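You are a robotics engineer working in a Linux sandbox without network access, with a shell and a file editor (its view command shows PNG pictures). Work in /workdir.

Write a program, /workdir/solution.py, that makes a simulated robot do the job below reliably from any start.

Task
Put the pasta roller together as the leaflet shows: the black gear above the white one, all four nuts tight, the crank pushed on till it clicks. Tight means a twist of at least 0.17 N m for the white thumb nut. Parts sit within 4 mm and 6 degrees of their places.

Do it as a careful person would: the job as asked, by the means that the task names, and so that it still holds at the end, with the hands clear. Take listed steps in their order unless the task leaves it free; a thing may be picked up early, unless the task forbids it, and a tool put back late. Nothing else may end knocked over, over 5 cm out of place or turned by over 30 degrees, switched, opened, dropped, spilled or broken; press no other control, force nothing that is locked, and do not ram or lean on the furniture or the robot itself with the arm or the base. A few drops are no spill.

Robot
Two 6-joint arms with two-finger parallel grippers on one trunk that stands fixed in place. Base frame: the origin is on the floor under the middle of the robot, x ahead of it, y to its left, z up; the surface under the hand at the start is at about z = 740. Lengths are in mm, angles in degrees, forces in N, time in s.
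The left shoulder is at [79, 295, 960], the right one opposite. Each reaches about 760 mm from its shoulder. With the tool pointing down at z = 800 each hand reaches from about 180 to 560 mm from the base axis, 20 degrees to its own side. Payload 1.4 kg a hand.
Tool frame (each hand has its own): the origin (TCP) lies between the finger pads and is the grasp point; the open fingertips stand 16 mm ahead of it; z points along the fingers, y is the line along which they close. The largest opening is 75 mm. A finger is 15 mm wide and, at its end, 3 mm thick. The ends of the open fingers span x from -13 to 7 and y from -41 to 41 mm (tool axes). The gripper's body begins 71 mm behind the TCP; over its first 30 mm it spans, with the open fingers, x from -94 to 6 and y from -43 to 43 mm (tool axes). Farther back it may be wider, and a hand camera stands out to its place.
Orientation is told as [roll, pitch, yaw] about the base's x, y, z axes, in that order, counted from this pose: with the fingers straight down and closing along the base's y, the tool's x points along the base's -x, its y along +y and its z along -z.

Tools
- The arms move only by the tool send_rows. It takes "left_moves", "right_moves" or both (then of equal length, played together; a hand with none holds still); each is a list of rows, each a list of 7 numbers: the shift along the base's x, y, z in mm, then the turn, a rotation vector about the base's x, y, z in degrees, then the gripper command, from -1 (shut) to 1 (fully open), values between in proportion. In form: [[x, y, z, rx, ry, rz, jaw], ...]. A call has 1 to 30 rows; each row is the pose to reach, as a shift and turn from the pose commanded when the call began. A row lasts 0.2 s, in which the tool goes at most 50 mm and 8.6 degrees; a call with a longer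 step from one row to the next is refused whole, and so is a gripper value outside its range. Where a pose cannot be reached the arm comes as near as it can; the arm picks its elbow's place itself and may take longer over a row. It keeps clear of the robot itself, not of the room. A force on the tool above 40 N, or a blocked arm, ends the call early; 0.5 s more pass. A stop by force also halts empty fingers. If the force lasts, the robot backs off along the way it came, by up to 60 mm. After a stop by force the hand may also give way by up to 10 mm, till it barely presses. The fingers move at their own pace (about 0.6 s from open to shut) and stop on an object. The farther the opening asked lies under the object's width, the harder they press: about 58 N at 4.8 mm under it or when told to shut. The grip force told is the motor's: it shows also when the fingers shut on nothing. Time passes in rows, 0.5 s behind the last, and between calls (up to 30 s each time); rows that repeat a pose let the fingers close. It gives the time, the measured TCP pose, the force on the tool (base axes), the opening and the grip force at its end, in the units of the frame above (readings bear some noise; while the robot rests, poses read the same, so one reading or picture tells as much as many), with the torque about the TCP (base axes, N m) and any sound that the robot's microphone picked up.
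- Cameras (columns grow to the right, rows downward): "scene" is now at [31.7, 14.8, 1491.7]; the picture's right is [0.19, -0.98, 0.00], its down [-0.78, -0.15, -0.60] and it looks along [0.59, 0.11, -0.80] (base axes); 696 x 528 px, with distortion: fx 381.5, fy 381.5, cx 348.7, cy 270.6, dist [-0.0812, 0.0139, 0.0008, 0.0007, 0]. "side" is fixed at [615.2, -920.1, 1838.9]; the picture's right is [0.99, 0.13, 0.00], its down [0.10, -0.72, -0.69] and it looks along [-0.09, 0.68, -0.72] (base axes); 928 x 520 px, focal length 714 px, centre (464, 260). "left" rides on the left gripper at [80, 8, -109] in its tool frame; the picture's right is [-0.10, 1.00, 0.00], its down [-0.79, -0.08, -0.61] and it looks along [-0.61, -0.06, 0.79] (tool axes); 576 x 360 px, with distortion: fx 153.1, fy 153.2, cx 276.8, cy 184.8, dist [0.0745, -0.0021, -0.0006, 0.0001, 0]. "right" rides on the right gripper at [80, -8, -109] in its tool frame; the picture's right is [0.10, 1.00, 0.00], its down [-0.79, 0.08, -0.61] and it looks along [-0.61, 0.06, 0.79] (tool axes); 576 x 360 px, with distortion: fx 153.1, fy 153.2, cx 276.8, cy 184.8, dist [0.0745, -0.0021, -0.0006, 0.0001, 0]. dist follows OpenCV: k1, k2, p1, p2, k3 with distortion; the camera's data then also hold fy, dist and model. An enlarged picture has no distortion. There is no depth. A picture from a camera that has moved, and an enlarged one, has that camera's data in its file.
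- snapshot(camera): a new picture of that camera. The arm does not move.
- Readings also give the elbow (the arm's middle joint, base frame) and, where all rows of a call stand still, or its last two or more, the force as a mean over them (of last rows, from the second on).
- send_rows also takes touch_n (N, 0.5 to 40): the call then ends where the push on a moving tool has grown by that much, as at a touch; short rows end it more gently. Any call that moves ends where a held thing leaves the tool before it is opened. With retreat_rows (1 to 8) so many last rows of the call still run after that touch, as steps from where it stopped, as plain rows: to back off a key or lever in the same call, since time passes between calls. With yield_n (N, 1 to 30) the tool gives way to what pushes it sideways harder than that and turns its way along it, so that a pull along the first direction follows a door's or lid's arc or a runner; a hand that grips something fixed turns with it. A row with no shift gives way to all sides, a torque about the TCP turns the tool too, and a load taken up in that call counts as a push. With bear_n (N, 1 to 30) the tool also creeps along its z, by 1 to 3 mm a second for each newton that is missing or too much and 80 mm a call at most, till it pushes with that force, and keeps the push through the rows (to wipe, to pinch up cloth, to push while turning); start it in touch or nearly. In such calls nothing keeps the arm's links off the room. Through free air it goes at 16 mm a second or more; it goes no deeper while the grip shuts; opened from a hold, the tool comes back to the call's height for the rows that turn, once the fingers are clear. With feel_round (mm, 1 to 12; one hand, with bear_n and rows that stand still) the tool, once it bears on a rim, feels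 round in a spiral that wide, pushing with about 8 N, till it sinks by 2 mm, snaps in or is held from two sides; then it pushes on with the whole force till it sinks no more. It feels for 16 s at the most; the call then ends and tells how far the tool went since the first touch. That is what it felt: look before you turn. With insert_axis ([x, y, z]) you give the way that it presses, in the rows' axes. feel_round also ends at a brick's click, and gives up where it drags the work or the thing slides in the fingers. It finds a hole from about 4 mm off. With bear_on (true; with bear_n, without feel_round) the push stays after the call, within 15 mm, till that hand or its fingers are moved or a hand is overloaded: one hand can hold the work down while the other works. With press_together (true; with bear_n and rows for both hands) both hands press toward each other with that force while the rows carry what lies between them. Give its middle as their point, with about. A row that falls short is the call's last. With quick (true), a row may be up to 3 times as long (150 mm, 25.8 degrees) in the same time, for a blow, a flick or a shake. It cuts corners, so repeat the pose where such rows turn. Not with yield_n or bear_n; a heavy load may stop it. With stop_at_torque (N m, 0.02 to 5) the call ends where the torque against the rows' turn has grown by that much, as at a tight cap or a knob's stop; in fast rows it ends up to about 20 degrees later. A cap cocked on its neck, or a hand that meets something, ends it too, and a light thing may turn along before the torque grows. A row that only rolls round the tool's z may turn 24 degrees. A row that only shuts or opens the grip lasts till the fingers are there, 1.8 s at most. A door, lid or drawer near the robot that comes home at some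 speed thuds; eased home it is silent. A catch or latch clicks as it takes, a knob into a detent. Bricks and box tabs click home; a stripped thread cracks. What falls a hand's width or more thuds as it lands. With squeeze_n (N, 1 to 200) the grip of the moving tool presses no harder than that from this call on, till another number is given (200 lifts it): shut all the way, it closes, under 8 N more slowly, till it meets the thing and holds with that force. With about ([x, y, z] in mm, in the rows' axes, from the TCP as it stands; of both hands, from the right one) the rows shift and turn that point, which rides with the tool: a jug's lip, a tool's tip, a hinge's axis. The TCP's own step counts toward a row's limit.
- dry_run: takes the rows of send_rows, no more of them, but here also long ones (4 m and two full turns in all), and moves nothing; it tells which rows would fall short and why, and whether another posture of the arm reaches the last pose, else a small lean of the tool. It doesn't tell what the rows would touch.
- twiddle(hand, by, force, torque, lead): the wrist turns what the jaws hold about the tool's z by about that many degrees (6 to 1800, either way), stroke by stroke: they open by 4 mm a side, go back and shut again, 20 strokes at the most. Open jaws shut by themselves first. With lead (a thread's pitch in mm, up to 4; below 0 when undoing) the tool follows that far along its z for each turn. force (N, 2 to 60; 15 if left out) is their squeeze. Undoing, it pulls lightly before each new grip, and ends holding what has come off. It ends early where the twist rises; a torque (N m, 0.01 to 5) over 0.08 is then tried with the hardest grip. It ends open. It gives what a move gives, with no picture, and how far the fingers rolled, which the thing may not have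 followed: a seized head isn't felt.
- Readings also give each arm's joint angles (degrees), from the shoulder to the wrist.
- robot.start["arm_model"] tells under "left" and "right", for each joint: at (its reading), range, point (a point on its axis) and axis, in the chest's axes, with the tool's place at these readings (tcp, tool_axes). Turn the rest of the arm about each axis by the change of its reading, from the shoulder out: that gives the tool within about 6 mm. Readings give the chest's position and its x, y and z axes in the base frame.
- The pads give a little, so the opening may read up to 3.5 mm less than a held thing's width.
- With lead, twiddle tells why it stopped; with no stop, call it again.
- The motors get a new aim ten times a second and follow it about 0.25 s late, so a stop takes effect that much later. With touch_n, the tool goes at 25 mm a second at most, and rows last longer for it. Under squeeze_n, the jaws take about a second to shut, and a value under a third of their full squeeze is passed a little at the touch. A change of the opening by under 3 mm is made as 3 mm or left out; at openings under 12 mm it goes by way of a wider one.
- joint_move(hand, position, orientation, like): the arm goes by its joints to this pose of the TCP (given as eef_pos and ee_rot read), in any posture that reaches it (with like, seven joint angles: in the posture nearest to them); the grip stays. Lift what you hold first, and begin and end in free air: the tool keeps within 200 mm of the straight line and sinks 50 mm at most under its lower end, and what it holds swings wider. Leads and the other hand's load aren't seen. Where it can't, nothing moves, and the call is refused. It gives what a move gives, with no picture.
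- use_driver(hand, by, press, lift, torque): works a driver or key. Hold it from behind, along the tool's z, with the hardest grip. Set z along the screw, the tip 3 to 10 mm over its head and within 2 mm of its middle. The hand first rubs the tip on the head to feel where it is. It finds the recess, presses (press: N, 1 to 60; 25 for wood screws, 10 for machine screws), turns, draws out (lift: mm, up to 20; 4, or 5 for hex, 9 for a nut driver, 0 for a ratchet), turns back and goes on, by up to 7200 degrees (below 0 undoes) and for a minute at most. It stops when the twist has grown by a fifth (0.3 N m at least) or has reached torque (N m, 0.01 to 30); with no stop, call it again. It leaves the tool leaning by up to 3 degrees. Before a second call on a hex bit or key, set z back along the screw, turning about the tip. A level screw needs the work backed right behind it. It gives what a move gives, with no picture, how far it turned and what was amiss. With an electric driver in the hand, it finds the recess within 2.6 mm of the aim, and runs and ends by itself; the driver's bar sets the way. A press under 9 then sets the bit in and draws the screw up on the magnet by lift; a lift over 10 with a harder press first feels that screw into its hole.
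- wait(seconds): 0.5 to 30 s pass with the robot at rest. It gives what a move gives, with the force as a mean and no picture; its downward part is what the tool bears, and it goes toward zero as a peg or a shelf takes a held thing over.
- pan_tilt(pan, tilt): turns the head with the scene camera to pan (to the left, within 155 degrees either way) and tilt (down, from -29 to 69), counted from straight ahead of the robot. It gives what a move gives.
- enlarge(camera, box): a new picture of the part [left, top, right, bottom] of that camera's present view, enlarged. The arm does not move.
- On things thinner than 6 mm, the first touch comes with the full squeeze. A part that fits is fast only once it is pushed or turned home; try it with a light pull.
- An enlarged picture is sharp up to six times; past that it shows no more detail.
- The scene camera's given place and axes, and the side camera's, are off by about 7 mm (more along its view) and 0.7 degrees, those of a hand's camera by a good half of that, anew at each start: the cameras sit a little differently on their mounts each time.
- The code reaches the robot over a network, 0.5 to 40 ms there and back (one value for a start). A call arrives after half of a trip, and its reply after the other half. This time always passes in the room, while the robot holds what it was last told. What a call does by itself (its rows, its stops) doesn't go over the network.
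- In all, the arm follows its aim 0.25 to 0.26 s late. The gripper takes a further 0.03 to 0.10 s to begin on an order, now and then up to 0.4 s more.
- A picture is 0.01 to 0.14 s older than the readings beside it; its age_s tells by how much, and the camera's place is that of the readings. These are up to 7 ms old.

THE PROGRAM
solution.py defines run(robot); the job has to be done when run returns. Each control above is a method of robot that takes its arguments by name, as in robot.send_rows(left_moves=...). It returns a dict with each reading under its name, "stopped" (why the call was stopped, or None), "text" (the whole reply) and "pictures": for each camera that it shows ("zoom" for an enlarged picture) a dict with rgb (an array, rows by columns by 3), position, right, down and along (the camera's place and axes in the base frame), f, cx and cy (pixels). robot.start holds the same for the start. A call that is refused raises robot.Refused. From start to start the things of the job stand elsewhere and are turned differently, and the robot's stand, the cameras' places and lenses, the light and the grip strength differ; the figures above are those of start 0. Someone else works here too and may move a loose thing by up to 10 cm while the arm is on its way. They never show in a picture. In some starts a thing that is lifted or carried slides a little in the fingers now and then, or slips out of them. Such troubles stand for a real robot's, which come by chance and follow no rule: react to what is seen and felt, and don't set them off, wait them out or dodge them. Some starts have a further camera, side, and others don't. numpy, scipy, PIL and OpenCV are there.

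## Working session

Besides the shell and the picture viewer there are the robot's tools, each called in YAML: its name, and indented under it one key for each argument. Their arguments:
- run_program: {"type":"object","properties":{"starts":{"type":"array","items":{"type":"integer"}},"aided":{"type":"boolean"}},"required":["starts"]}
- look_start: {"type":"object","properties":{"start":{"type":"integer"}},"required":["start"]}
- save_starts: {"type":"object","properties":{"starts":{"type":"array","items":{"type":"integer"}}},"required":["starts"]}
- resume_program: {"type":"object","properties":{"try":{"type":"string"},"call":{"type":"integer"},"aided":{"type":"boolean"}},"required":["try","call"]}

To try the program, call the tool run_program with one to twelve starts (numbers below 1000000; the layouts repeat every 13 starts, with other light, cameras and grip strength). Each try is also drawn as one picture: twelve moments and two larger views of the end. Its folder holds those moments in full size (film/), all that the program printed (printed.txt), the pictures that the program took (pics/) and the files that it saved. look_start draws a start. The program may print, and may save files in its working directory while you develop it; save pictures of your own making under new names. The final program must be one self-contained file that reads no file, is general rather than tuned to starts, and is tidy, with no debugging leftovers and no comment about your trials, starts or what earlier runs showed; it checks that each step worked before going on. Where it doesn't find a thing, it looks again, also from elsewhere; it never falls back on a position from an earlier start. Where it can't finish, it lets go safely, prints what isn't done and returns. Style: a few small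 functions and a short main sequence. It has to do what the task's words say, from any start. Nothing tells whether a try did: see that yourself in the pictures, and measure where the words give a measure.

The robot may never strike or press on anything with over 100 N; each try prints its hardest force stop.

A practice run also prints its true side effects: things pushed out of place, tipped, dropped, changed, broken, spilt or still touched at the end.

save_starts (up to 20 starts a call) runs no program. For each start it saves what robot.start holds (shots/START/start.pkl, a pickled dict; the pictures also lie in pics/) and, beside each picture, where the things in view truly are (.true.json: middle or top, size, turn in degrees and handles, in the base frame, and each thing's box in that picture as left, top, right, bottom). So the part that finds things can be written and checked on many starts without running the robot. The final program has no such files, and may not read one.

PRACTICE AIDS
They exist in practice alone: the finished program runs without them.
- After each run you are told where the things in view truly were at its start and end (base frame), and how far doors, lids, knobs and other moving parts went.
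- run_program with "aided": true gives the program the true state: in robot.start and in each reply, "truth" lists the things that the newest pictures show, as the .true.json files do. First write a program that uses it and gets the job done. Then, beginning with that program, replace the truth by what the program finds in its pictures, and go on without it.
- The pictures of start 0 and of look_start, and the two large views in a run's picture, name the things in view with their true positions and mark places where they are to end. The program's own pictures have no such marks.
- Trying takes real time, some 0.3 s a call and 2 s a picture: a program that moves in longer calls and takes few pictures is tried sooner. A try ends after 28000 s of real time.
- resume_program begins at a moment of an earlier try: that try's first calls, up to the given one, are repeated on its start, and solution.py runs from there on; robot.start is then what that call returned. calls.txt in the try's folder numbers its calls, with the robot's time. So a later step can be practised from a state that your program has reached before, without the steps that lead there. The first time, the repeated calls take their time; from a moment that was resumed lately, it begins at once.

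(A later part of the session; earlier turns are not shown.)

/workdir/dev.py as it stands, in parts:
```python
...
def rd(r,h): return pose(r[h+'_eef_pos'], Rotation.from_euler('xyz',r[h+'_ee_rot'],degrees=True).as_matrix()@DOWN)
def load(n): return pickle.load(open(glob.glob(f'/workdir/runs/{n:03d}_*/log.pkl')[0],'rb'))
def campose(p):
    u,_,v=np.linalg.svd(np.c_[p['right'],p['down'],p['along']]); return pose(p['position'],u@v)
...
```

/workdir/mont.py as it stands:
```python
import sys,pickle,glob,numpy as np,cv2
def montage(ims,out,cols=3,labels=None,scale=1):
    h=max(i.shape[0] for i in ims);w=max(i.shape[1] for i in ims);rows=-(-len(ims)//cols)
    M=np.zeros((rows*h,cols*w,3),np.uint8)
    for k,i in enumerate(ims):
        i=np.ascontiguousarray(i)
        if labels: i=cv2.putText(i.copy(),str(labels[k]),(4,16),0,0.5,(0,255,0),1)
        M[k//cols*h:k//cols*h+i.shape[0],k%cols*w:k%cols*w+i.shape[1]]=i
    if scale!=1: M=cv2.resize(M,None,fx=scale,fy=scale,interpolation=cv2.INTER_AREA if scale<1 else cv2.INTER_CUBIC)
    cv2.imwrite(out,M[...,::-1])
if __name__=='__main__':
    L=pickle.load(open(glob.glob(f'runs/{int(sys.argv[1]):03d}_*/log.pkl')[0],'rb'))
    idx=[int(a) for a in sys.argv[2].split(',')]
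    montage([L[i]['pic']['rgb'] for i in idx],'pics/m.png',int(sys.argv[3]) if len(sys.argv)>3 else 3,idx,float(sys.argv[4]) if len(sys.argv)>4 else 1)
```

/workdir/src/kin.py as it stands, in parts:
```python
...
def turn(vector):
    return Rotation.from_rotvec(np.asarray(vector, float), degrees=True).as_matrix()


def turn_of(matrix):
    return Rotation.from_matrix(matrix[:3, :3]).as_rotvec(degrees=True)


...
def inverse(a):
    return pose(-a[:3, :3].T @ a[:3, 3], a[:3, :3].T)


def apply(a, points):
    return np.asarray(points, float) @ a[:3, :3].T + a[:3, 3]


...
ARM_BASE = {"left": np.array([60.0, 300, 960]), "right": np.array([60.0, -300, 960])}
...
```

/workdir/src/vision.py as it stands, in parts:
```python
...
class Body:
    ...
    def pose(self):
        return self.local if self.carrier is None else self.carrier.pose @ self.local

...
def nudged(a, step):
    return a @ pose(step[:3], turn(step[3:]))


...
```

View /workdir/pics/m.png

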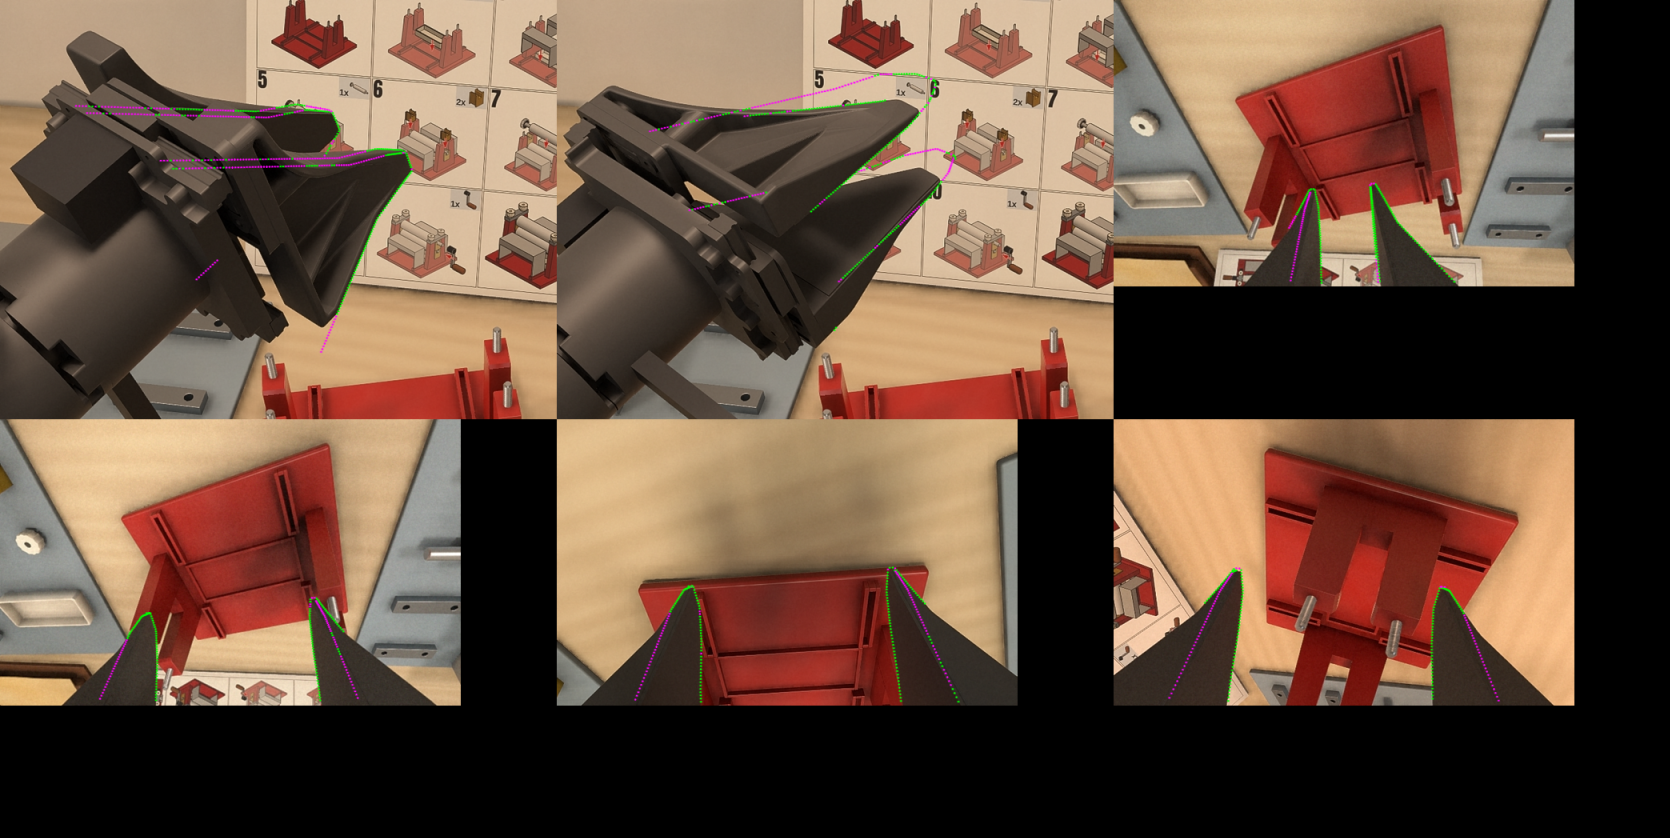

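```bash
cd /workdir && cat > t6.py <<'EOF'
from dev import *
from scipy.optimize import least_squares
P=[];Ms={'left':[],'right':[]}
for s in range(13):
    d=pickle.load(open(f'shots/{s}/start.pkl','rb'))
    for h in ARM_BASE:
        p=d['pictures'][h]; M=inverse(rd(d,h))@campose(p); Ms[h].append(np.r_[M[:3,3],turn_of(M)])
        g=cv2.resize(p['rgb'].astype(np.float32).max(2),None,fx=4,fy=4,interpolation=cv2.INTER_CUBIC); m=(g<85).astype(np.uint8); n,lab=cv2.connectedComponents(m)
        tips=[]
        for sgn in (-1,1):
            l=apply(inverse(M),[0,sgn*48,-30]); u,v=(l[:2]/l[2]*153.1+[276.8,184.8])*4
            ys,xs=np.nonzero((lab==lab[int(v),int(u)])[:, :]&(abs(np.arange(g.shape[1])-u)<130)); k=ys<=ys.min()+1
            uv=cv2.undistortPoints(np.array([[[xs[k].mean()/4-.375,ys.min()/4-.375-.3]]]),np.array([[153.1,0,276.8],[0,153.2,184.8],[0,0,1]]),np.array(p['dist'])).ravel()
            r=M[:3,:3]@[*uv,1]; tips.append(r/r[2])
        k=78/(tips[1][1]-tips[0][1]); a,b=[M[:3,3]+k*t for t in tips]
        if abs(a[0]-b[0])<2 and abs(a[2]-12)<15: P.append((a+b)/2)
P=np.array(P); print(len(P),P.mean(0),np.median(P,0),P.std(0))
for h in Ms: print(h,np.mean(Ms[h],0),np.std(Ms[h],0))
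A=load(4)
obs=[[(432,160),(437,178),(243,128),(345,345),(352,120),(357,140),(95,33)],[(965,105),(975,121),(650,95),(812,215),(985,180),(998,197)]]
def res(x):
    lo,hi,b,a,t,z=x[12:]; out=[x[:12]/([8]*3+[3]*3)[0:6].__mul__(2),[hi-6]]
    for k,(i,sg) in enumerate(((1,-1),(3,-1))):
        e=A[i];p=e['pic'];T=rd(e['read'],'left');T=nudged(pose(T[:3,3],turn([-3,.7,2.8])@T[:3,:3]),x[6*k:6*k+6])
        F=np.array([(lo,21,14),(hi,21,14),(b,19+t,z),(a,19+t,z)]); Q=np.r_[F*[1,sg,1],F*[1,-sg,1]][:len(obs[k])]
        c=apply(inverse(campose(p))@T,Q); out.append((c[:,:2]/c[:,2:]*p['f']+[p['cx'],p['cy']]-(np.array(obs[k])-[592*k,0])/.85).ravel()/3)
    return np.concatenate(out)
s=least_squares(res,[0]*12+[-6,6,-85,0,35,-66]);print(s.x,s.fun[13:].round(1))
EOF
python3 t6.py
```

```text
20 [ 6.58 -0.65 13.97] [ 7.06 -0.14 13.99] [3.06 1.83 3.6 ]
left [  79.87    7.94 -109.38  -28.42  -31.38   91.76] [0.65 0.75 0.19 0.07 0.05 0.05]
right [  80.26   -7.77 -109.72  -30.56  -27.72   81.09] [0.72 0.44 0.4  0.05 0.06 0.05]
[   3.81    2.58   -3.19    5.68    1.37    1.45   -3.81   -0.2    -6.67   -3.05   11.66   -4.16   -4.28    6.02 -101.38   13.65   18.23  -62.8 ] [ 0.   0.5 -0.1  0.3  1.9 -1.1 -1.7 -1.   0.9  0.2  1.2 -0.7 -2.1  1.8 -2.6  1.   0.2 -1.3 -0.2 -0.7  1.3  0.4 -0.   1.6  1.3 -1. ]
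```

```bash
cd /workdir && ls -la . src exp runs && cat src/kin.py src/shape.py
```

```text
.:
total 280
drwxr-xr-x  8 agent agent   4096 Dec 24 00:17 .
drwxr-xr-x 22 root  root    4096 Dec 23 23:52 ..
-rw-r--r--  1 agent agent 167964 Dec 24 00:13 arm2.pkl
-rw-r--r--  1 agent agent   4176 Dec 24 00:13 dev.py
drwxr-xr-x  2 agent agent   4096 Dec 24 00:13 exp
-rw-r--r--  1 agent agent   2718 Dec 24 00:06 frame.pkl
-rw-r--r--  1 agent agent   1292 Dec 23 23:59 k0.py
-rw-r--r--  1 agent agent    802 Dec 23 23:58 lay.py
-rw-r--r--  1 agent agent    945 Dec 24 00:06 m_arm.py
-rw-r--r--  1 agent agent   1122 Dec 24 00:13 m_arm2.py
-rw-r--r--  1 agent agent   1589 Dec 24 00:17 m_finger.py
-rw-r--r--  1 agent agent   2164 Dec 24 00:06 m_frame.py
-rw-r--r--  1 agent agent   3286 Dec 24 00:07 m_parts.py
-rw-r--r--  1 agent agent    903 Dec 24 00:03 mont.py
drwxr-xr-x  2 agent agent   4096 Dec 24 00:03 pics
drwxr-xr-x  7 agent agent   4096 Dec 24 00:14 runs
drwxr-xr-x 15 agent agent   4096 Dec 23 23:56 shots
-rw-r--r--  1 agent agent   6292 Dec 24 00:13 solution.py
drwxr-xr-x  2 agent agent   4096 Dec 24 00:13 src
drwxr-xr-x  3 agent agent   4096 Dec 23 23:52 start0
-rw-r--r--  1 agent agent    309 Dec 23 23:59 t1.py
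-rw-r--r--  1 agent agent    195 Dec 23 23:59 t2.py
-rw-r--r--  1 agent agent   1291 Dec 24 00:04 t3.py
-rw-r--r--  1 agent agent    800 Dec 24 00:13 t4.py
-rw-r--r--  1 agent agent    383 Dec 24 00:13 t5.py
-rw-r--r--  1 agent agent   1930 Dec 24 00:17 t6.py

exp:
total 28
drwxr-xr-x 2 agent agent 4096 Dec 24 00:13 .
drwxr-xr-x 8 agent agent 4096 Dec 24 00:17 ..
-rw-r--r-- 1 agent agent 2226 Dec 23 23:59 base.py
-rw-r--r-- 1 agent agent 1377 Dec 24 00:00 e1.py
-rw-r--r-- 1 agent agent 1757 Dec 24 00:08 e2.py
-rw-r--r-- 1 agent agent  811 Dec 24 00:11 e3.py
-rw-r--r-- 1 agent agent 1106 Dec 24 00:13 e4.py

runs:
total 28
drwxr-xr-x 7 agent agent 4096 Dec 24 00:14 .
drwxr-xr-x 8 agent agent 4096 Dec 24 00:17 ..
drwxr-xr-x 4 agent agent 4096 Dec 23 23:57 002_start0
drwxr-xr-x 4 agent agent 4096 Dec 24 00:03 003_start0
drwxr-xr-x 4 agent agent 4096 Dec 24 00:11 004_start1
drwxr-xr-x 4 agent agent 4096 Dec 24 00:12 005_start0
drwxr-xr-x 4 agent agent 4096 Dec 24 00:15 006_start1

src:
total 36
drwxr-xr-x 2 agent agent  4096 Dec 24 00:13 .
drwxr-xr-x 8 agent agent  4096 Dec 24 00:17 ..
-rw-r--r-- 1 agent agent  2960 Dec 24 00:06 kin.py
-rw-r--r-- 1 agent agent  3255 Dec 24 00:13 parts.py
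-rw-r--r-- 1 agent agent  4437 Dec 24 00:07 shape.py
-rw-r--r-- 1 agent agent 10961 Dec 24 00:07 vision.py
from itertools import combinations, product

import cv2
import numpy as np
from scipy.spatial import ConvexHull
from scipy.spatial.transform import Rotation

X, Y, Z = np.eye(3)


# ---------------------------------------------------------------- poses (4 x 4, mm, degrees)

def turn(vector):
    return Rotation.from_rotvec(np.asarray(vector, float), degrees=True).as_matrix()


def turn_of(matrix):
    return Rotation.from_matrix(matrix[:3, :3]).as_rotvec(degrees=True)


def pose(place=(0, 0, 0), axes=np.eye(3)):
    result = np.eye(4)
    result[:3, :3], result[:3, 3] = axes, place
    return result


def inverse(a):
    return pose(-a[:3, :3].T @ a[:3, 3], a[:3, :3].T)


def apply(a, points):
    return np.asarray(points, float) @ a[:3, :3].T + a[:3, 3]


def shifted(a, shift):
    return pose(a[:3, 3] + shift, a[:3, :3])


def unit(v):
    return v / np.maximum(np.linalg.norm(v, axis=-1, keepdims=True), 1e-9)


def heading(a):
    return np.degrees(np.arctan2(a[1, 0], a[0, 0]))


def wrap(angle, period=360):
    return (angle + period / 2) % period - period / 2


# ---------------------------------------------------------------- arm kinematics

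DOWN = np.diag([-1.0, 1.0, -1.0])
ARM_BASE = {"left": np.array([60.0, 300, 960]), "right": np.array([60.0, -300, 960])}
UPPER_ARM, FOREARM, WRIST, HAND = 264.0, np.array([245.0, 0, 60]), 74.0, np.array([44.0, 0, 166.3])
JOINT_RANGE = np.array([[-148, 148], [-88, 118], [2, 175], [-88, 88], [-88, 88], [-118, 118]])


def joints_for(hand, tool):
    """Joint angles that give this tool pose; None where it is beyond the arm's length."""
    wrist = tool[:3, 3] - tool[:3, :3] @ HAND - ARM_BASE[hand]
    swing = np.degrees(np.arctan2(wrist[1], wrist[0]))
    pitch, lean, roll = Rotation.from_matrix(turn(-swing * Z) @ tool[:3, :3] @ DOWN).as_euler("YXZ", degrees=True)
    out = np.hypot(*wrist[:2]) - 20 + WRIST * np.sin(np.radians(pitch))
    up = wrist[2] + WRIST * np.cos(np.radians(pitch))
    fore = np.linalg.norm(FOREARM)
    cosine = (out ** 2 + up ** 2 - UPPER_ARM ** 2 - fore ** 2) / (2 * UPPER_ARM * fore)
    if abs(cosine) > 1:
        return None
    bend = np.arccos(cosine)
    shoulder = np.degrees(np.arctan2(out, up) - np.arctan2(fore * np.sin(bend), UPPER_ARM + fore * cosine))
    elbow = np.degrees(bend + np.arctan2(FOREARM[2], FOREARM[0]))
    return np.array([swing, shoulder, elbow, pitch - shoulder - elbow + 180, lean, roll])


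def chain(hand, q):
    """Tool pose, and a point and the direction of each joint's axis."""
    links = [(ARM_BASE[hand], Z, q[0]), (20 * X, Y, q[1]), (UPPER_ARM * Z, Y, q[2] - 90),
             (FOREARM, Y, q[3] - 90), (-WRIST * Z, X, q[4]), (0 * Z, Z, q[5])]
    at, points, axes = np.eye(4), [], []
    for offset, axis, angle in links:
        at = at @ pose(offset, turn(axis * angle))
        points.append(at[:3, 3])
        axes.append(at[:3, :3] @ axis)
    return at @ pose(DOWN @ HAND, DOWN), np.array(points), np.array(axes)


# ---------------------------------------------------------------- shapes

class Shape:
    """A union of convex solids, with points sampled along its edges."""

    def __init__(self, step):
        self.step, self.solids, self.corners = step, [], []
        self.samples = []  # rows: point, direction, radius (on the axis of something round), 1 on a hole's rim

    def line(self, a, b, radius=0.0):
        a, b = np.asarray(a, float), np.asarray(b, float)
        count = int(np.linalg.norm(b - a) / self.step + 0.437)
        for share in (np.arange(count) + 0.5) / max(count, 1):
            for way in (1, -1) if radius else (1,):
                self.samples.append([*(a + share * (b - a)), *(way * unit(b - a)), radius, 0])

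    def ring(self, centre, axis, radius, hole=False):
        for spoke in spokes(axis, max(12, int(6.3 * radius / self.step))):
            self.samples.append([*(centre + radius * spoke), *np.cross(axis, spoke), 0, hole])

    def hull(self, points):
        self.corners.append(np.asarray(points, float))
        self.solids.append(np.unique(ConvexHull(points).equations.round(5), axis=0))

    def prism(self, outline, length):
        near = np.asarray(outline, float)
        self.hull(np.r_[near, near + length])
        for a, b in zip(near, np.roll(near, 1, 0)):
            for ends in ((a, b), (a + length, b + length), (a, a + length)):
                self.line(*ends)

    def box(self, xs, ys, zs):
        self.prism([(xs[i], ys[j], zs[0]) for i, j in ((0, 0), (0, 1), (1, 1), (1, 0))], (zs[1] - zs[0]) * Z)

    def soft_box(self, xs, ys, zs, radius):
        """A box with rounded edges."""
        core = np.array(list(product(*[(min(span) + radius, max(span) - radius) for span in (xs, ys, zs)])))
        bulges = unit(np.array([v for v in product((-1.0, 0, 1), repeat=3) if 0 < np.abs(v).sum() < 3]))
        self.hull((core[:, None] + radius * bulges).reshape(-1, 3))
        for a, b in combinations(core, 2):
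            if np.count_nonzero(a - b) == 1:
                self.line(a, b, radius)

    def rod(self, centre, axis, ends, radius, outlined=True):
        a, b = (np.asarray(centre, float) + end * axis for end in ends)
        rim = radius * spokes(axis, 20 if radius > 6.3 else 12)
        self.hull(np.r_[a + rim, b + rim])
        if outlined:
            self.line(a, b, radius)
            self.ring(a, axis, radius)
            self.ring(b, axis, radius)

    def finish(self):
        self.planes = np.vstack(self.solids).astype(np.float32)
        self.firsts = np.cumsum([0] + [len(solid) for solid in self.solids[:-1]])
        self.vertices = np.vstack(self.corners)
        self.samples = np.array(self.samples).reshape(-1, 8)
        return self

    def edges(self, eye):
        """Edge points and their directions, as seen from this eye."""
        points, directions, radii = self.samples[:, :3], self.samples[:, 3:6], self.samples[:, 6:7]
        across = eye - points
        across -= directions * (across * directions).sum(1, keepdims=True)
        sine = np.clip(radii / np.maximum(np.linalg.norm(across, axis=1, keepdims=True), 1e-6), 0, 1)
        across = unit(across)
        return points + radii * (sine * across + np.sqrt(1 - sine ** 2) * np.cross(directions, across)), directions

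    def distance(self, points):
        """At least how far points lie outside the shape; below 0 inside."""
        return np.maximum.reduceat(points @ self.planes[:, :3].T + self.planes[:, 3], self.firsts, axis=1).min(1)

    def cast(self, eye, rays, margin=0.0):
        """How far each ray goes till it meets the shape (grown by the margin), and the normal there."""
        reach, normals = np.full(len(rays), np.inf), np.zeros((len(rays), 3))
        for solid in self.solids:
            slope = solid[:, :3] @ rays.T
            slope[np.abs(slope) < 1e-9] = 1e-9
            crossing = (margin - solid[:, :3] @ eye - solid[:, 3])[:, None] / slope
            entering = np.where(slope < 0, crossing, 0)
            enter = entering.max(0)
            hit = np.flatnonzero((enter < np.where(slope > 0, crossing, np.inf).min(0)) & (enter < reach))
            reach[hit], normals[hit] = enter[hit], solid[entering[:, hit].argmax(0), :3]
        return reach, normals


def spokes(axis, count):
    angles = np.linspace(0, 2 * np.pi, count, endpoint=False)[:, None]
    return np.cos(angles) * np.roll(axis, 1) + np.sin(angles) * np.roll(axis, 2)
```

```bash
cd /workdir && cat src/vision.py src/parts.py
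```

```text
# ---------------------------------------------------------------- fitting shapes to pictures

class Body:
    """A shape at a pose, which is counted from its carrier if it has one."""

    def __init__(self, name, shape, at, carrier=None, margin=-0.1):
        self.name, self.shape, self.local, self.carrier, self.margin = name, shape, at, carrier, margin

    @property
    def pose(self):
        return self.local if self.carrier is None else self.carrier.pose @ self.local

    def put_on(self, carrier):
        at = self.pose
        self.carrier, self.local = carrier, at if carrier is None else inverse(carrier.pose) @ at

    def rides_on(self, other):
        return self is other or (self.carrier is not None and self.carrier.rides_on(other))


class View:
    """An enlarged picture, and the body that is its camera."""

    def __init__(self, picture, camera):
        self.camera, self.f, self.centre = camera, picture["f"], np.array([picture["cx"], picture["cy"]])
        self.rgb = np.asarray(picture["rgb"])
        self.image = cv2.GaussianBlur(self.rgb.astype(np.float32), (0, 0), 0.8)
        self.size = np.array(self.rgb.shape[1::-1])

    def project(self, points):
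        local = apply(inverse(self.camera.pose), points)
        return local[..., :2] / np.maximum(local[..., 2:], 1) * self.f + self.centre

    def shows(self, pixels, border=4):
        return ((pixels > border) & (pixels < self.size - 1 - border)).all(-1)

    def hidden(self, points, body, margin):
        """Which of the points this body hides."""
        box, pixels = self.project(apply(body.pose, body.shape.vertices)), self.project(points)
        near = np.flatnonzero(((pixels > box.min(0) - 40) & (pixels < box.max(0) + 40)).all(1))
        result = np.zeros(len(points), bool)
        if len(near):
            eye = apply(inverse(body.pose), self.camera.pose[:3, 3])
            sight = apply(inverse(body.pose), points[near]) - eye
            result[near] = body.shape.cast(eye, unit(sight), margin)[0] < np.linalg.norm(sight, axis=1)
        return result

    def sample(self, pixels):
        flat = pixels.reshape(len(pixels), -1, 2).astype(np.float32)
        values = cv2.remap(self.image, flat, None, cv2.INTER_LINEAR, borderMode=cv2.BORDER_REPLICATE)
        return values.reshape(*pixels.shape[:-1], 3)


class Outline:
    """The edges of one body that show in one view, and the edges found near them in the picture."""

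    def __init__(self, view, body, others):
        self.view, self.body = view, body
        eye = apply(inverse(body.pose), view.camera.pose[:3, 3])
        points, directions = body.shape.edges(eye)
        world = apply(body.pose, points)
        sideways = np.cross(unit(points - eye), directions)
        index = np.flatnonzero(view.shows(view.project(world)) & (np.linalg.norm(sideways, axis=1) > 0.25))
        for other in others:
            index = index[~view.hidden(world[index], other, -0.1 if other is body else other.margin)]
        sight = points[index] - eye
        beside = unit(sideways[index]) * np.maximum(0.3, 1.2 * np.linalg.norm(sight, axis=1, keepdims=True) / view.f)
        (near, face), (far, other_face) = (body.shape.cast(eye, unit(sight + way * beside)) for way in (1, -1))
        crease = ((face * other_face).sum(1) < 0.75) & (np.minimum(near, far) < np.inf)
        hole = body.shape.samples[index, 7] > 0
        crease |= hole
        self.outer = (np.isinf(near + far) | hole)[crease]
        self.index = index[crease]
        self.points, self.directions = points[self.index], directions[self.index]

    def pixels(self):
        return self.view.project(apply(self.body.pose, self.points))

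    def aim(self):
        self.origins = self.pixels()
        self.tangents = unit(self.view.project(apply(self.body.pose, self.points + 0.1 * self.directions)) - self.origins)
        self.normals = self.tangents[:, ::-1] * [1, -1]

    def search(self, reach):
        """Lists the picture's edges across each sample, up to reach pixels away."""
        self.aim()
        steps = np.arange(-int(reach) - 2, int(reach) + 3)
        grid = (self.origins[:, None, None] + steps[:, None, None] * self.normals[:, None, None]
                + np.array([-3, -1.5, 0, 1.5, 3])[:, None] * self.tangents[:, None, None])
        profile = self.view.sample(grid).mean(2)
        slope = np.linalg.norm(profile[:, 2:] - profile[:, :-2], axis=2) / 2
        before, here, after = slope[:, :-2], slope[:, 1:-1], slope[:, 2:]
        peak = (here > before) & (here >= after) & (here > 2.0)
        self.offsets = steps[2:-2] + np.where(peak, 0.5 * (before - after) / np.minimum(before + after - 2 * here, -1e-6), 0)
        self.strengths = np.where(peak, here, 0)

    def match(self, spread):
        """Distance of each sample from its likeliest edge, and the weight of that match."""
        gaps = ((self.pixels() - self.origins) * self.normals).sum(1)[:, None] - self.offsets
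        nearness = np.exp(-0.5 * (gaps / spread) ** 2)
        rows, best = np.arange(len(gaps)), (self.strengths * np.exp(-0.5 * (gaps / max(spread, 1.5)) ** 2)).argmax(1)
        strength = self.strengths[rows, best]
        trust = np.where(self.outer | (spread < 2), 1, 0.15)
        return gaps[rows, best], trust * nearness[rows, best] * strength ** 2 / (strength ** 2 + 16)

    def gradients(self):
        """World points, and the change of each gap as its point moves."""
        world, camera = apply(self.body.pose, self.points), self.view.camera.pose
        local = apply(inverse(camera), world)
        inward = -(self.normals * local[:, :2]).sum(1) / local[:, 2]
        return world, np.c_[self.normals, inward] * (self.view.f / local[:, 2:]) @ camera[:3, :3].T

    def jacobian(self, bodies):
        world, gradient = self.gradients()
        blocks = []
        for body in bodies:
            sign = int(self.body.rides_on(body)) - int(self.view.camera.rides_on(body))
            at = body.pose
            blocks.append(sign * np.c_[gradient @ at[:3, :3], np.radians(np.cross(world - at[:3, 3], gradient)) @ at[:3, :3]]
                          if sign else np.zeros((len(world), 6)))
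        return np.hstack(blocks)


def difference(a, b):
    """Shift and turn that lead from pose a to pose b, in the axes of a."""
    step = inverse(a) @ b
    return np.r_[step[:3, 3], turn_of(step)]


def nudged(a, step):
    return a @ pose(step[:3], turn(step[3:]))


def direction_maps(view, blur):
    """For eight directions, how strongly each pixel lies on an edge across that direction."""
    image = cv2.GaussianBlur(view.image, (0, 0), 0.9)
    gx, gy = cv2.Sobel(image, -1, 1, 0, scale=0.125), cv2.Sobel(image, -1, 0, 1, scale=0.125)
    xx, xy, yy = (gx * gx).sum(2), (gx * gy).sum(2), (gy * gy).sum(2)
    maps = []
    for angle in np.arange(8) * np.pi / 4:
        response = np.maximum((xx - yy) * np.float32(np.cos(angle)) + xy * np.float32(2 * np.sin(angle)), 0) / (xx + yy + 16)
        maps.append(cv2.GaussianBlur(response ** 2, (0, 0), blur))
    return np.array(maps)


def likely_shifts(outlines, reach, count):
    """The shifts in the picture at which these outlines lie best on its edges."""
    maps = np.pad(direction_maps(outlines[0].view, 1.5), ((0, 0), (reach, reach), (reach, reach)), constant_values=0.1)
    for outline in outlines:
        outline.aim()
    pixels, normals = np.vstack([o.origins for o in outlines]), np.vstack([o.normals for o in outlines])
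    bins = np.round(np.arctan2(normals[:, 1], normals[:, 0]) / np.pi * 8).astype(int) % 8
    score = np.zeros((2 * reach + 1,) * 2, np.float32)
    for (u, v), k in list(zip(np.round(pixels).astype(int), bins))[::len(bins) // 500 + 1]:
        score += maps[k, v:v + 2 * reach + 1, u:u + 2 * reach + 1]
    rows, columns = np.nonzero(score >= cv2.dilate(score, np.ones((7, 7))))
    order = np.argsort(-score[rows, columns])[:count]
    return [np.array([columns[i], rows[i]]) - reach for i in order if score[rows[i], columns[i]] > 0.8 * score.max()]


class Fit:
    """Moves the loose bodies, each within its spread (mm, degrees), till the seen bodies match the views."""

    def __init__(self, views, seen, loose, others=()):
        self.views, self.seen, self.others = views, seen, list(dict.fromkeys([*seen, *others]))
        self.loose, self.priors = list(loose), [body.local for body in loose]
        self.stiffness = 1 / np.concatenate([np.asarray(loose[body], float) for body in loose]) ** 2
        self.trace()

    def trace(self):
        outlines = [Outline(view, body, self.others) for view in self.views for body in self.seen]
        self.outlines = [outline for outline in outlines if len(outline.index) > 3]

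    def step(self, matches, noise):
        drift = np.concatenate([difference(prior, body.local) for prior, body in zip(self.priors, self.loose)])
        hessian, slope = np.diag(self.stiffness), self.stiffness * drift
        for outline, gaps, weights in matches:
            jacobian = outline.jacobian(self.loose)
            weighted = jacobian.T * weights / noise ** 2
            hessian, slope = hessian + weighted @ jacobian, slope + weighted @ gaps
        self.hessian = hessian
        for body, change in zip(self.loose, np.linalg.solve(hessian, -slope).reshape(-1, 6)):
            body.local = nudged(body.local, change)

    def refine(self, spreads=(5, 3, 1.8, 1.0)):
        for spread in spreads:
            for outline in self.outlines:
                outline.search(2.5 * spread + 2)
            for _ in range(4):
                self.step([(o, *o.match(spread)) for o in self.outlines], 1.5 * spread)
        return self

    def score(self, body=None, view=None):
        """The share of the edge samples that lie on an edge of the picture."""
        weights = [o.match(1.0)[1] for o in self.outlines if body in (None, o.body) and view in (None, o.view)]
        return np.concatenate(weights).mean() if weights else 0.0

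    def seek(self, reach, tries=3):
        """Tries the likeliest shifts in the first view, and keeps the one that ends best."""
        outlines = [outline for outline in self.outlines if outline.view is self.views[0]]
        begin, results = [body.local for body in self.loose], []
        for shift in likely_shifts(outlines, int(reach), tries) if outlines else []:
            self.restore(begin)
            for outline in outlines:
                outline.aim()
            for _ in range(2):
                self.step([(o, ((o.pixels() - o.origins - shift) * o.normals).sum(1), np.ones(len(o.index)))
                           for o in outlines], 20)
            results.append((self.refine().score(), [body.local for body in self.loose]))
        if results:
            self.restore(max(results, key=lambda result: result[0])[1])
        self.trace()
        return self.refine((2.5, 1.5, 1.0))

    def restore(self, poses):
        for body, at in zip(self.loose, poses):
            body.local = at


# ---------------------------------------------------------------- the parts
# Each has x along the rollers, toward the crank, and z up, as it sits in the finished machine.

SIGNS = (-1, 1)


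def frame_shape():
    s = Shape(3)
    s.soft_box((-99.6, 99.6), (-92.7, 92.7), (4.2, 13.6), 2.8)
    for a in SIGNS:
        s.box((a * 72.05, a * 87.9), (-10.6, 10.6), (13.6, 46.1))
        s.box((a * 55.8, a * 58.6), (-26.7, 26.7), (13.6, 17.9))
        s.box((-55.8, 55.8), (a * 23.9, a * 26.7), (13.6, 17.9))
        for b in SIGNS:
            post = ((10.6, 13.6), (45.8, 13.6), (35.9, 115), (12.2, 115), (10.6, 111.2))
            s.prism([(a * 72.05, b * y, z) for y, z in post], a * 15.85 * X)
            s.rod((a * 80, b * 25, 0), Z, (115, 137), 2.85)
            for xs in ((54.2, 57.1), (61.8, 64.7)):
                s.box(a * np.array(xs), (b * 31.3, b * 88.7), (13.6, 22.1))
            for ys in ((31.3, 34.2), (85.8, 88.7)):
                s.box((a * 57.1, a * 61.8), b * np.array(ys), (13.6, 22.1))
    return s.finish()


def tray_shape():
    s = Shape(2.5)
    for a in SIGNS:
        s.box((a * 52.9, a * 55), (-19, 19), (0.4, 20))
        s.box((-51, 51), (a * 20.9, a * 23), (0.4, 20))
    s.samples = [sample for sample in s.samples if abs(sample[5]) < 0.5]
    for a, b in product(SIGNS, SIGNS):
        s.hull([(a * x, b * y, z) for x, y in ((55, 19), (52.9, 19), (51, 20.9), (51, 23), (54, 22)) for z in (0.4, 20)])
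    s.hull(list(product((-53.5, 53.5), (-21.5, 21.5), (0.4, 3))))
    return s.finish()


def table_shape():
    s = Shape(2.5)
    s.box((-61, 61), (-25, 25), (56.2, 74))
    for a in SIGNS:
        s.box((a * 58.1, a * 61), (-25, 25), (0, 56.2))
    return s.finish()


def block_shape():
    s = Shape(1.5)
    s.box((-11.6, 11.6), (-6.3, 6.3), (0, 21))
    for b in SIGNS:
        s.box((-8.6, 8.6), (b * 6.3, b * 10.05), (0, 34))
        for a in SIGNS:
            s.box((a * 8.6, a * 11.6), (b * 6.3, b * 14), (0, 34))
    return s.finish()


def roller_shape(shaft_end):
    s = Shape(2)
    s.rod((0, 0, 0), X, (-66.9, 66.9), 16)
    s.rod((0, 0, 0), X, (-95.3, shaft_end), 6)
    s.rod((0, 0, 0), X, (-104, -95.3), 17.5, outlined=False)
    return s.finish()


def bridge_shape():
    s = Shape(1.5)
    s.box((-9, 9), (-37, 37), (0.4, 10))
    for b in SIGNS:
        s.ring(np.array([0, b * 25, 10]), Z, 3.45, hole=True)
    return s.finish()


def nut_shape():
    s = Shape(0.8)
    s.rod((0, 0, 0), Z, (5.3, 16), 11.5)
    s.rod((0, 0, 0), Z, (0, 5.3), 7, outlined=False)
    s.ring(16 * Z, Z, 3.1, hole=True)
    return s.finish()


def crank_shape():
    """The bore opens at the origin; the arm points along y."""
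    s = Shape(1.5)
    s.rod((0, 0, 0), X, (0, 24.7), 10.95)
    s.ring(0 * X, X, 6.2, hole=True)
    s.box((17.1, 23.9), (0, 66.6), (-5.6, 5.6))
    s.rod((0, 60.7, 0), X, (26, 72), 11, outlined=False)
    s.line((32, 60.7, 0), (68, 60.7, 0), 11)
    s.ring(np.array([72, 60.7, 0]), X, 9.5)
    return s.finish()


SHAPES = {"frame": frame_shape(), "tray": tray_shape(), "table": table_shape(), "block": block_shape(),
          "white roller": roller_shape(93.8), "black roller": roller_shape(112), "bridge": bridge_shape(),
          "nut": nut_shape(), "crank": crank_shape()}
```

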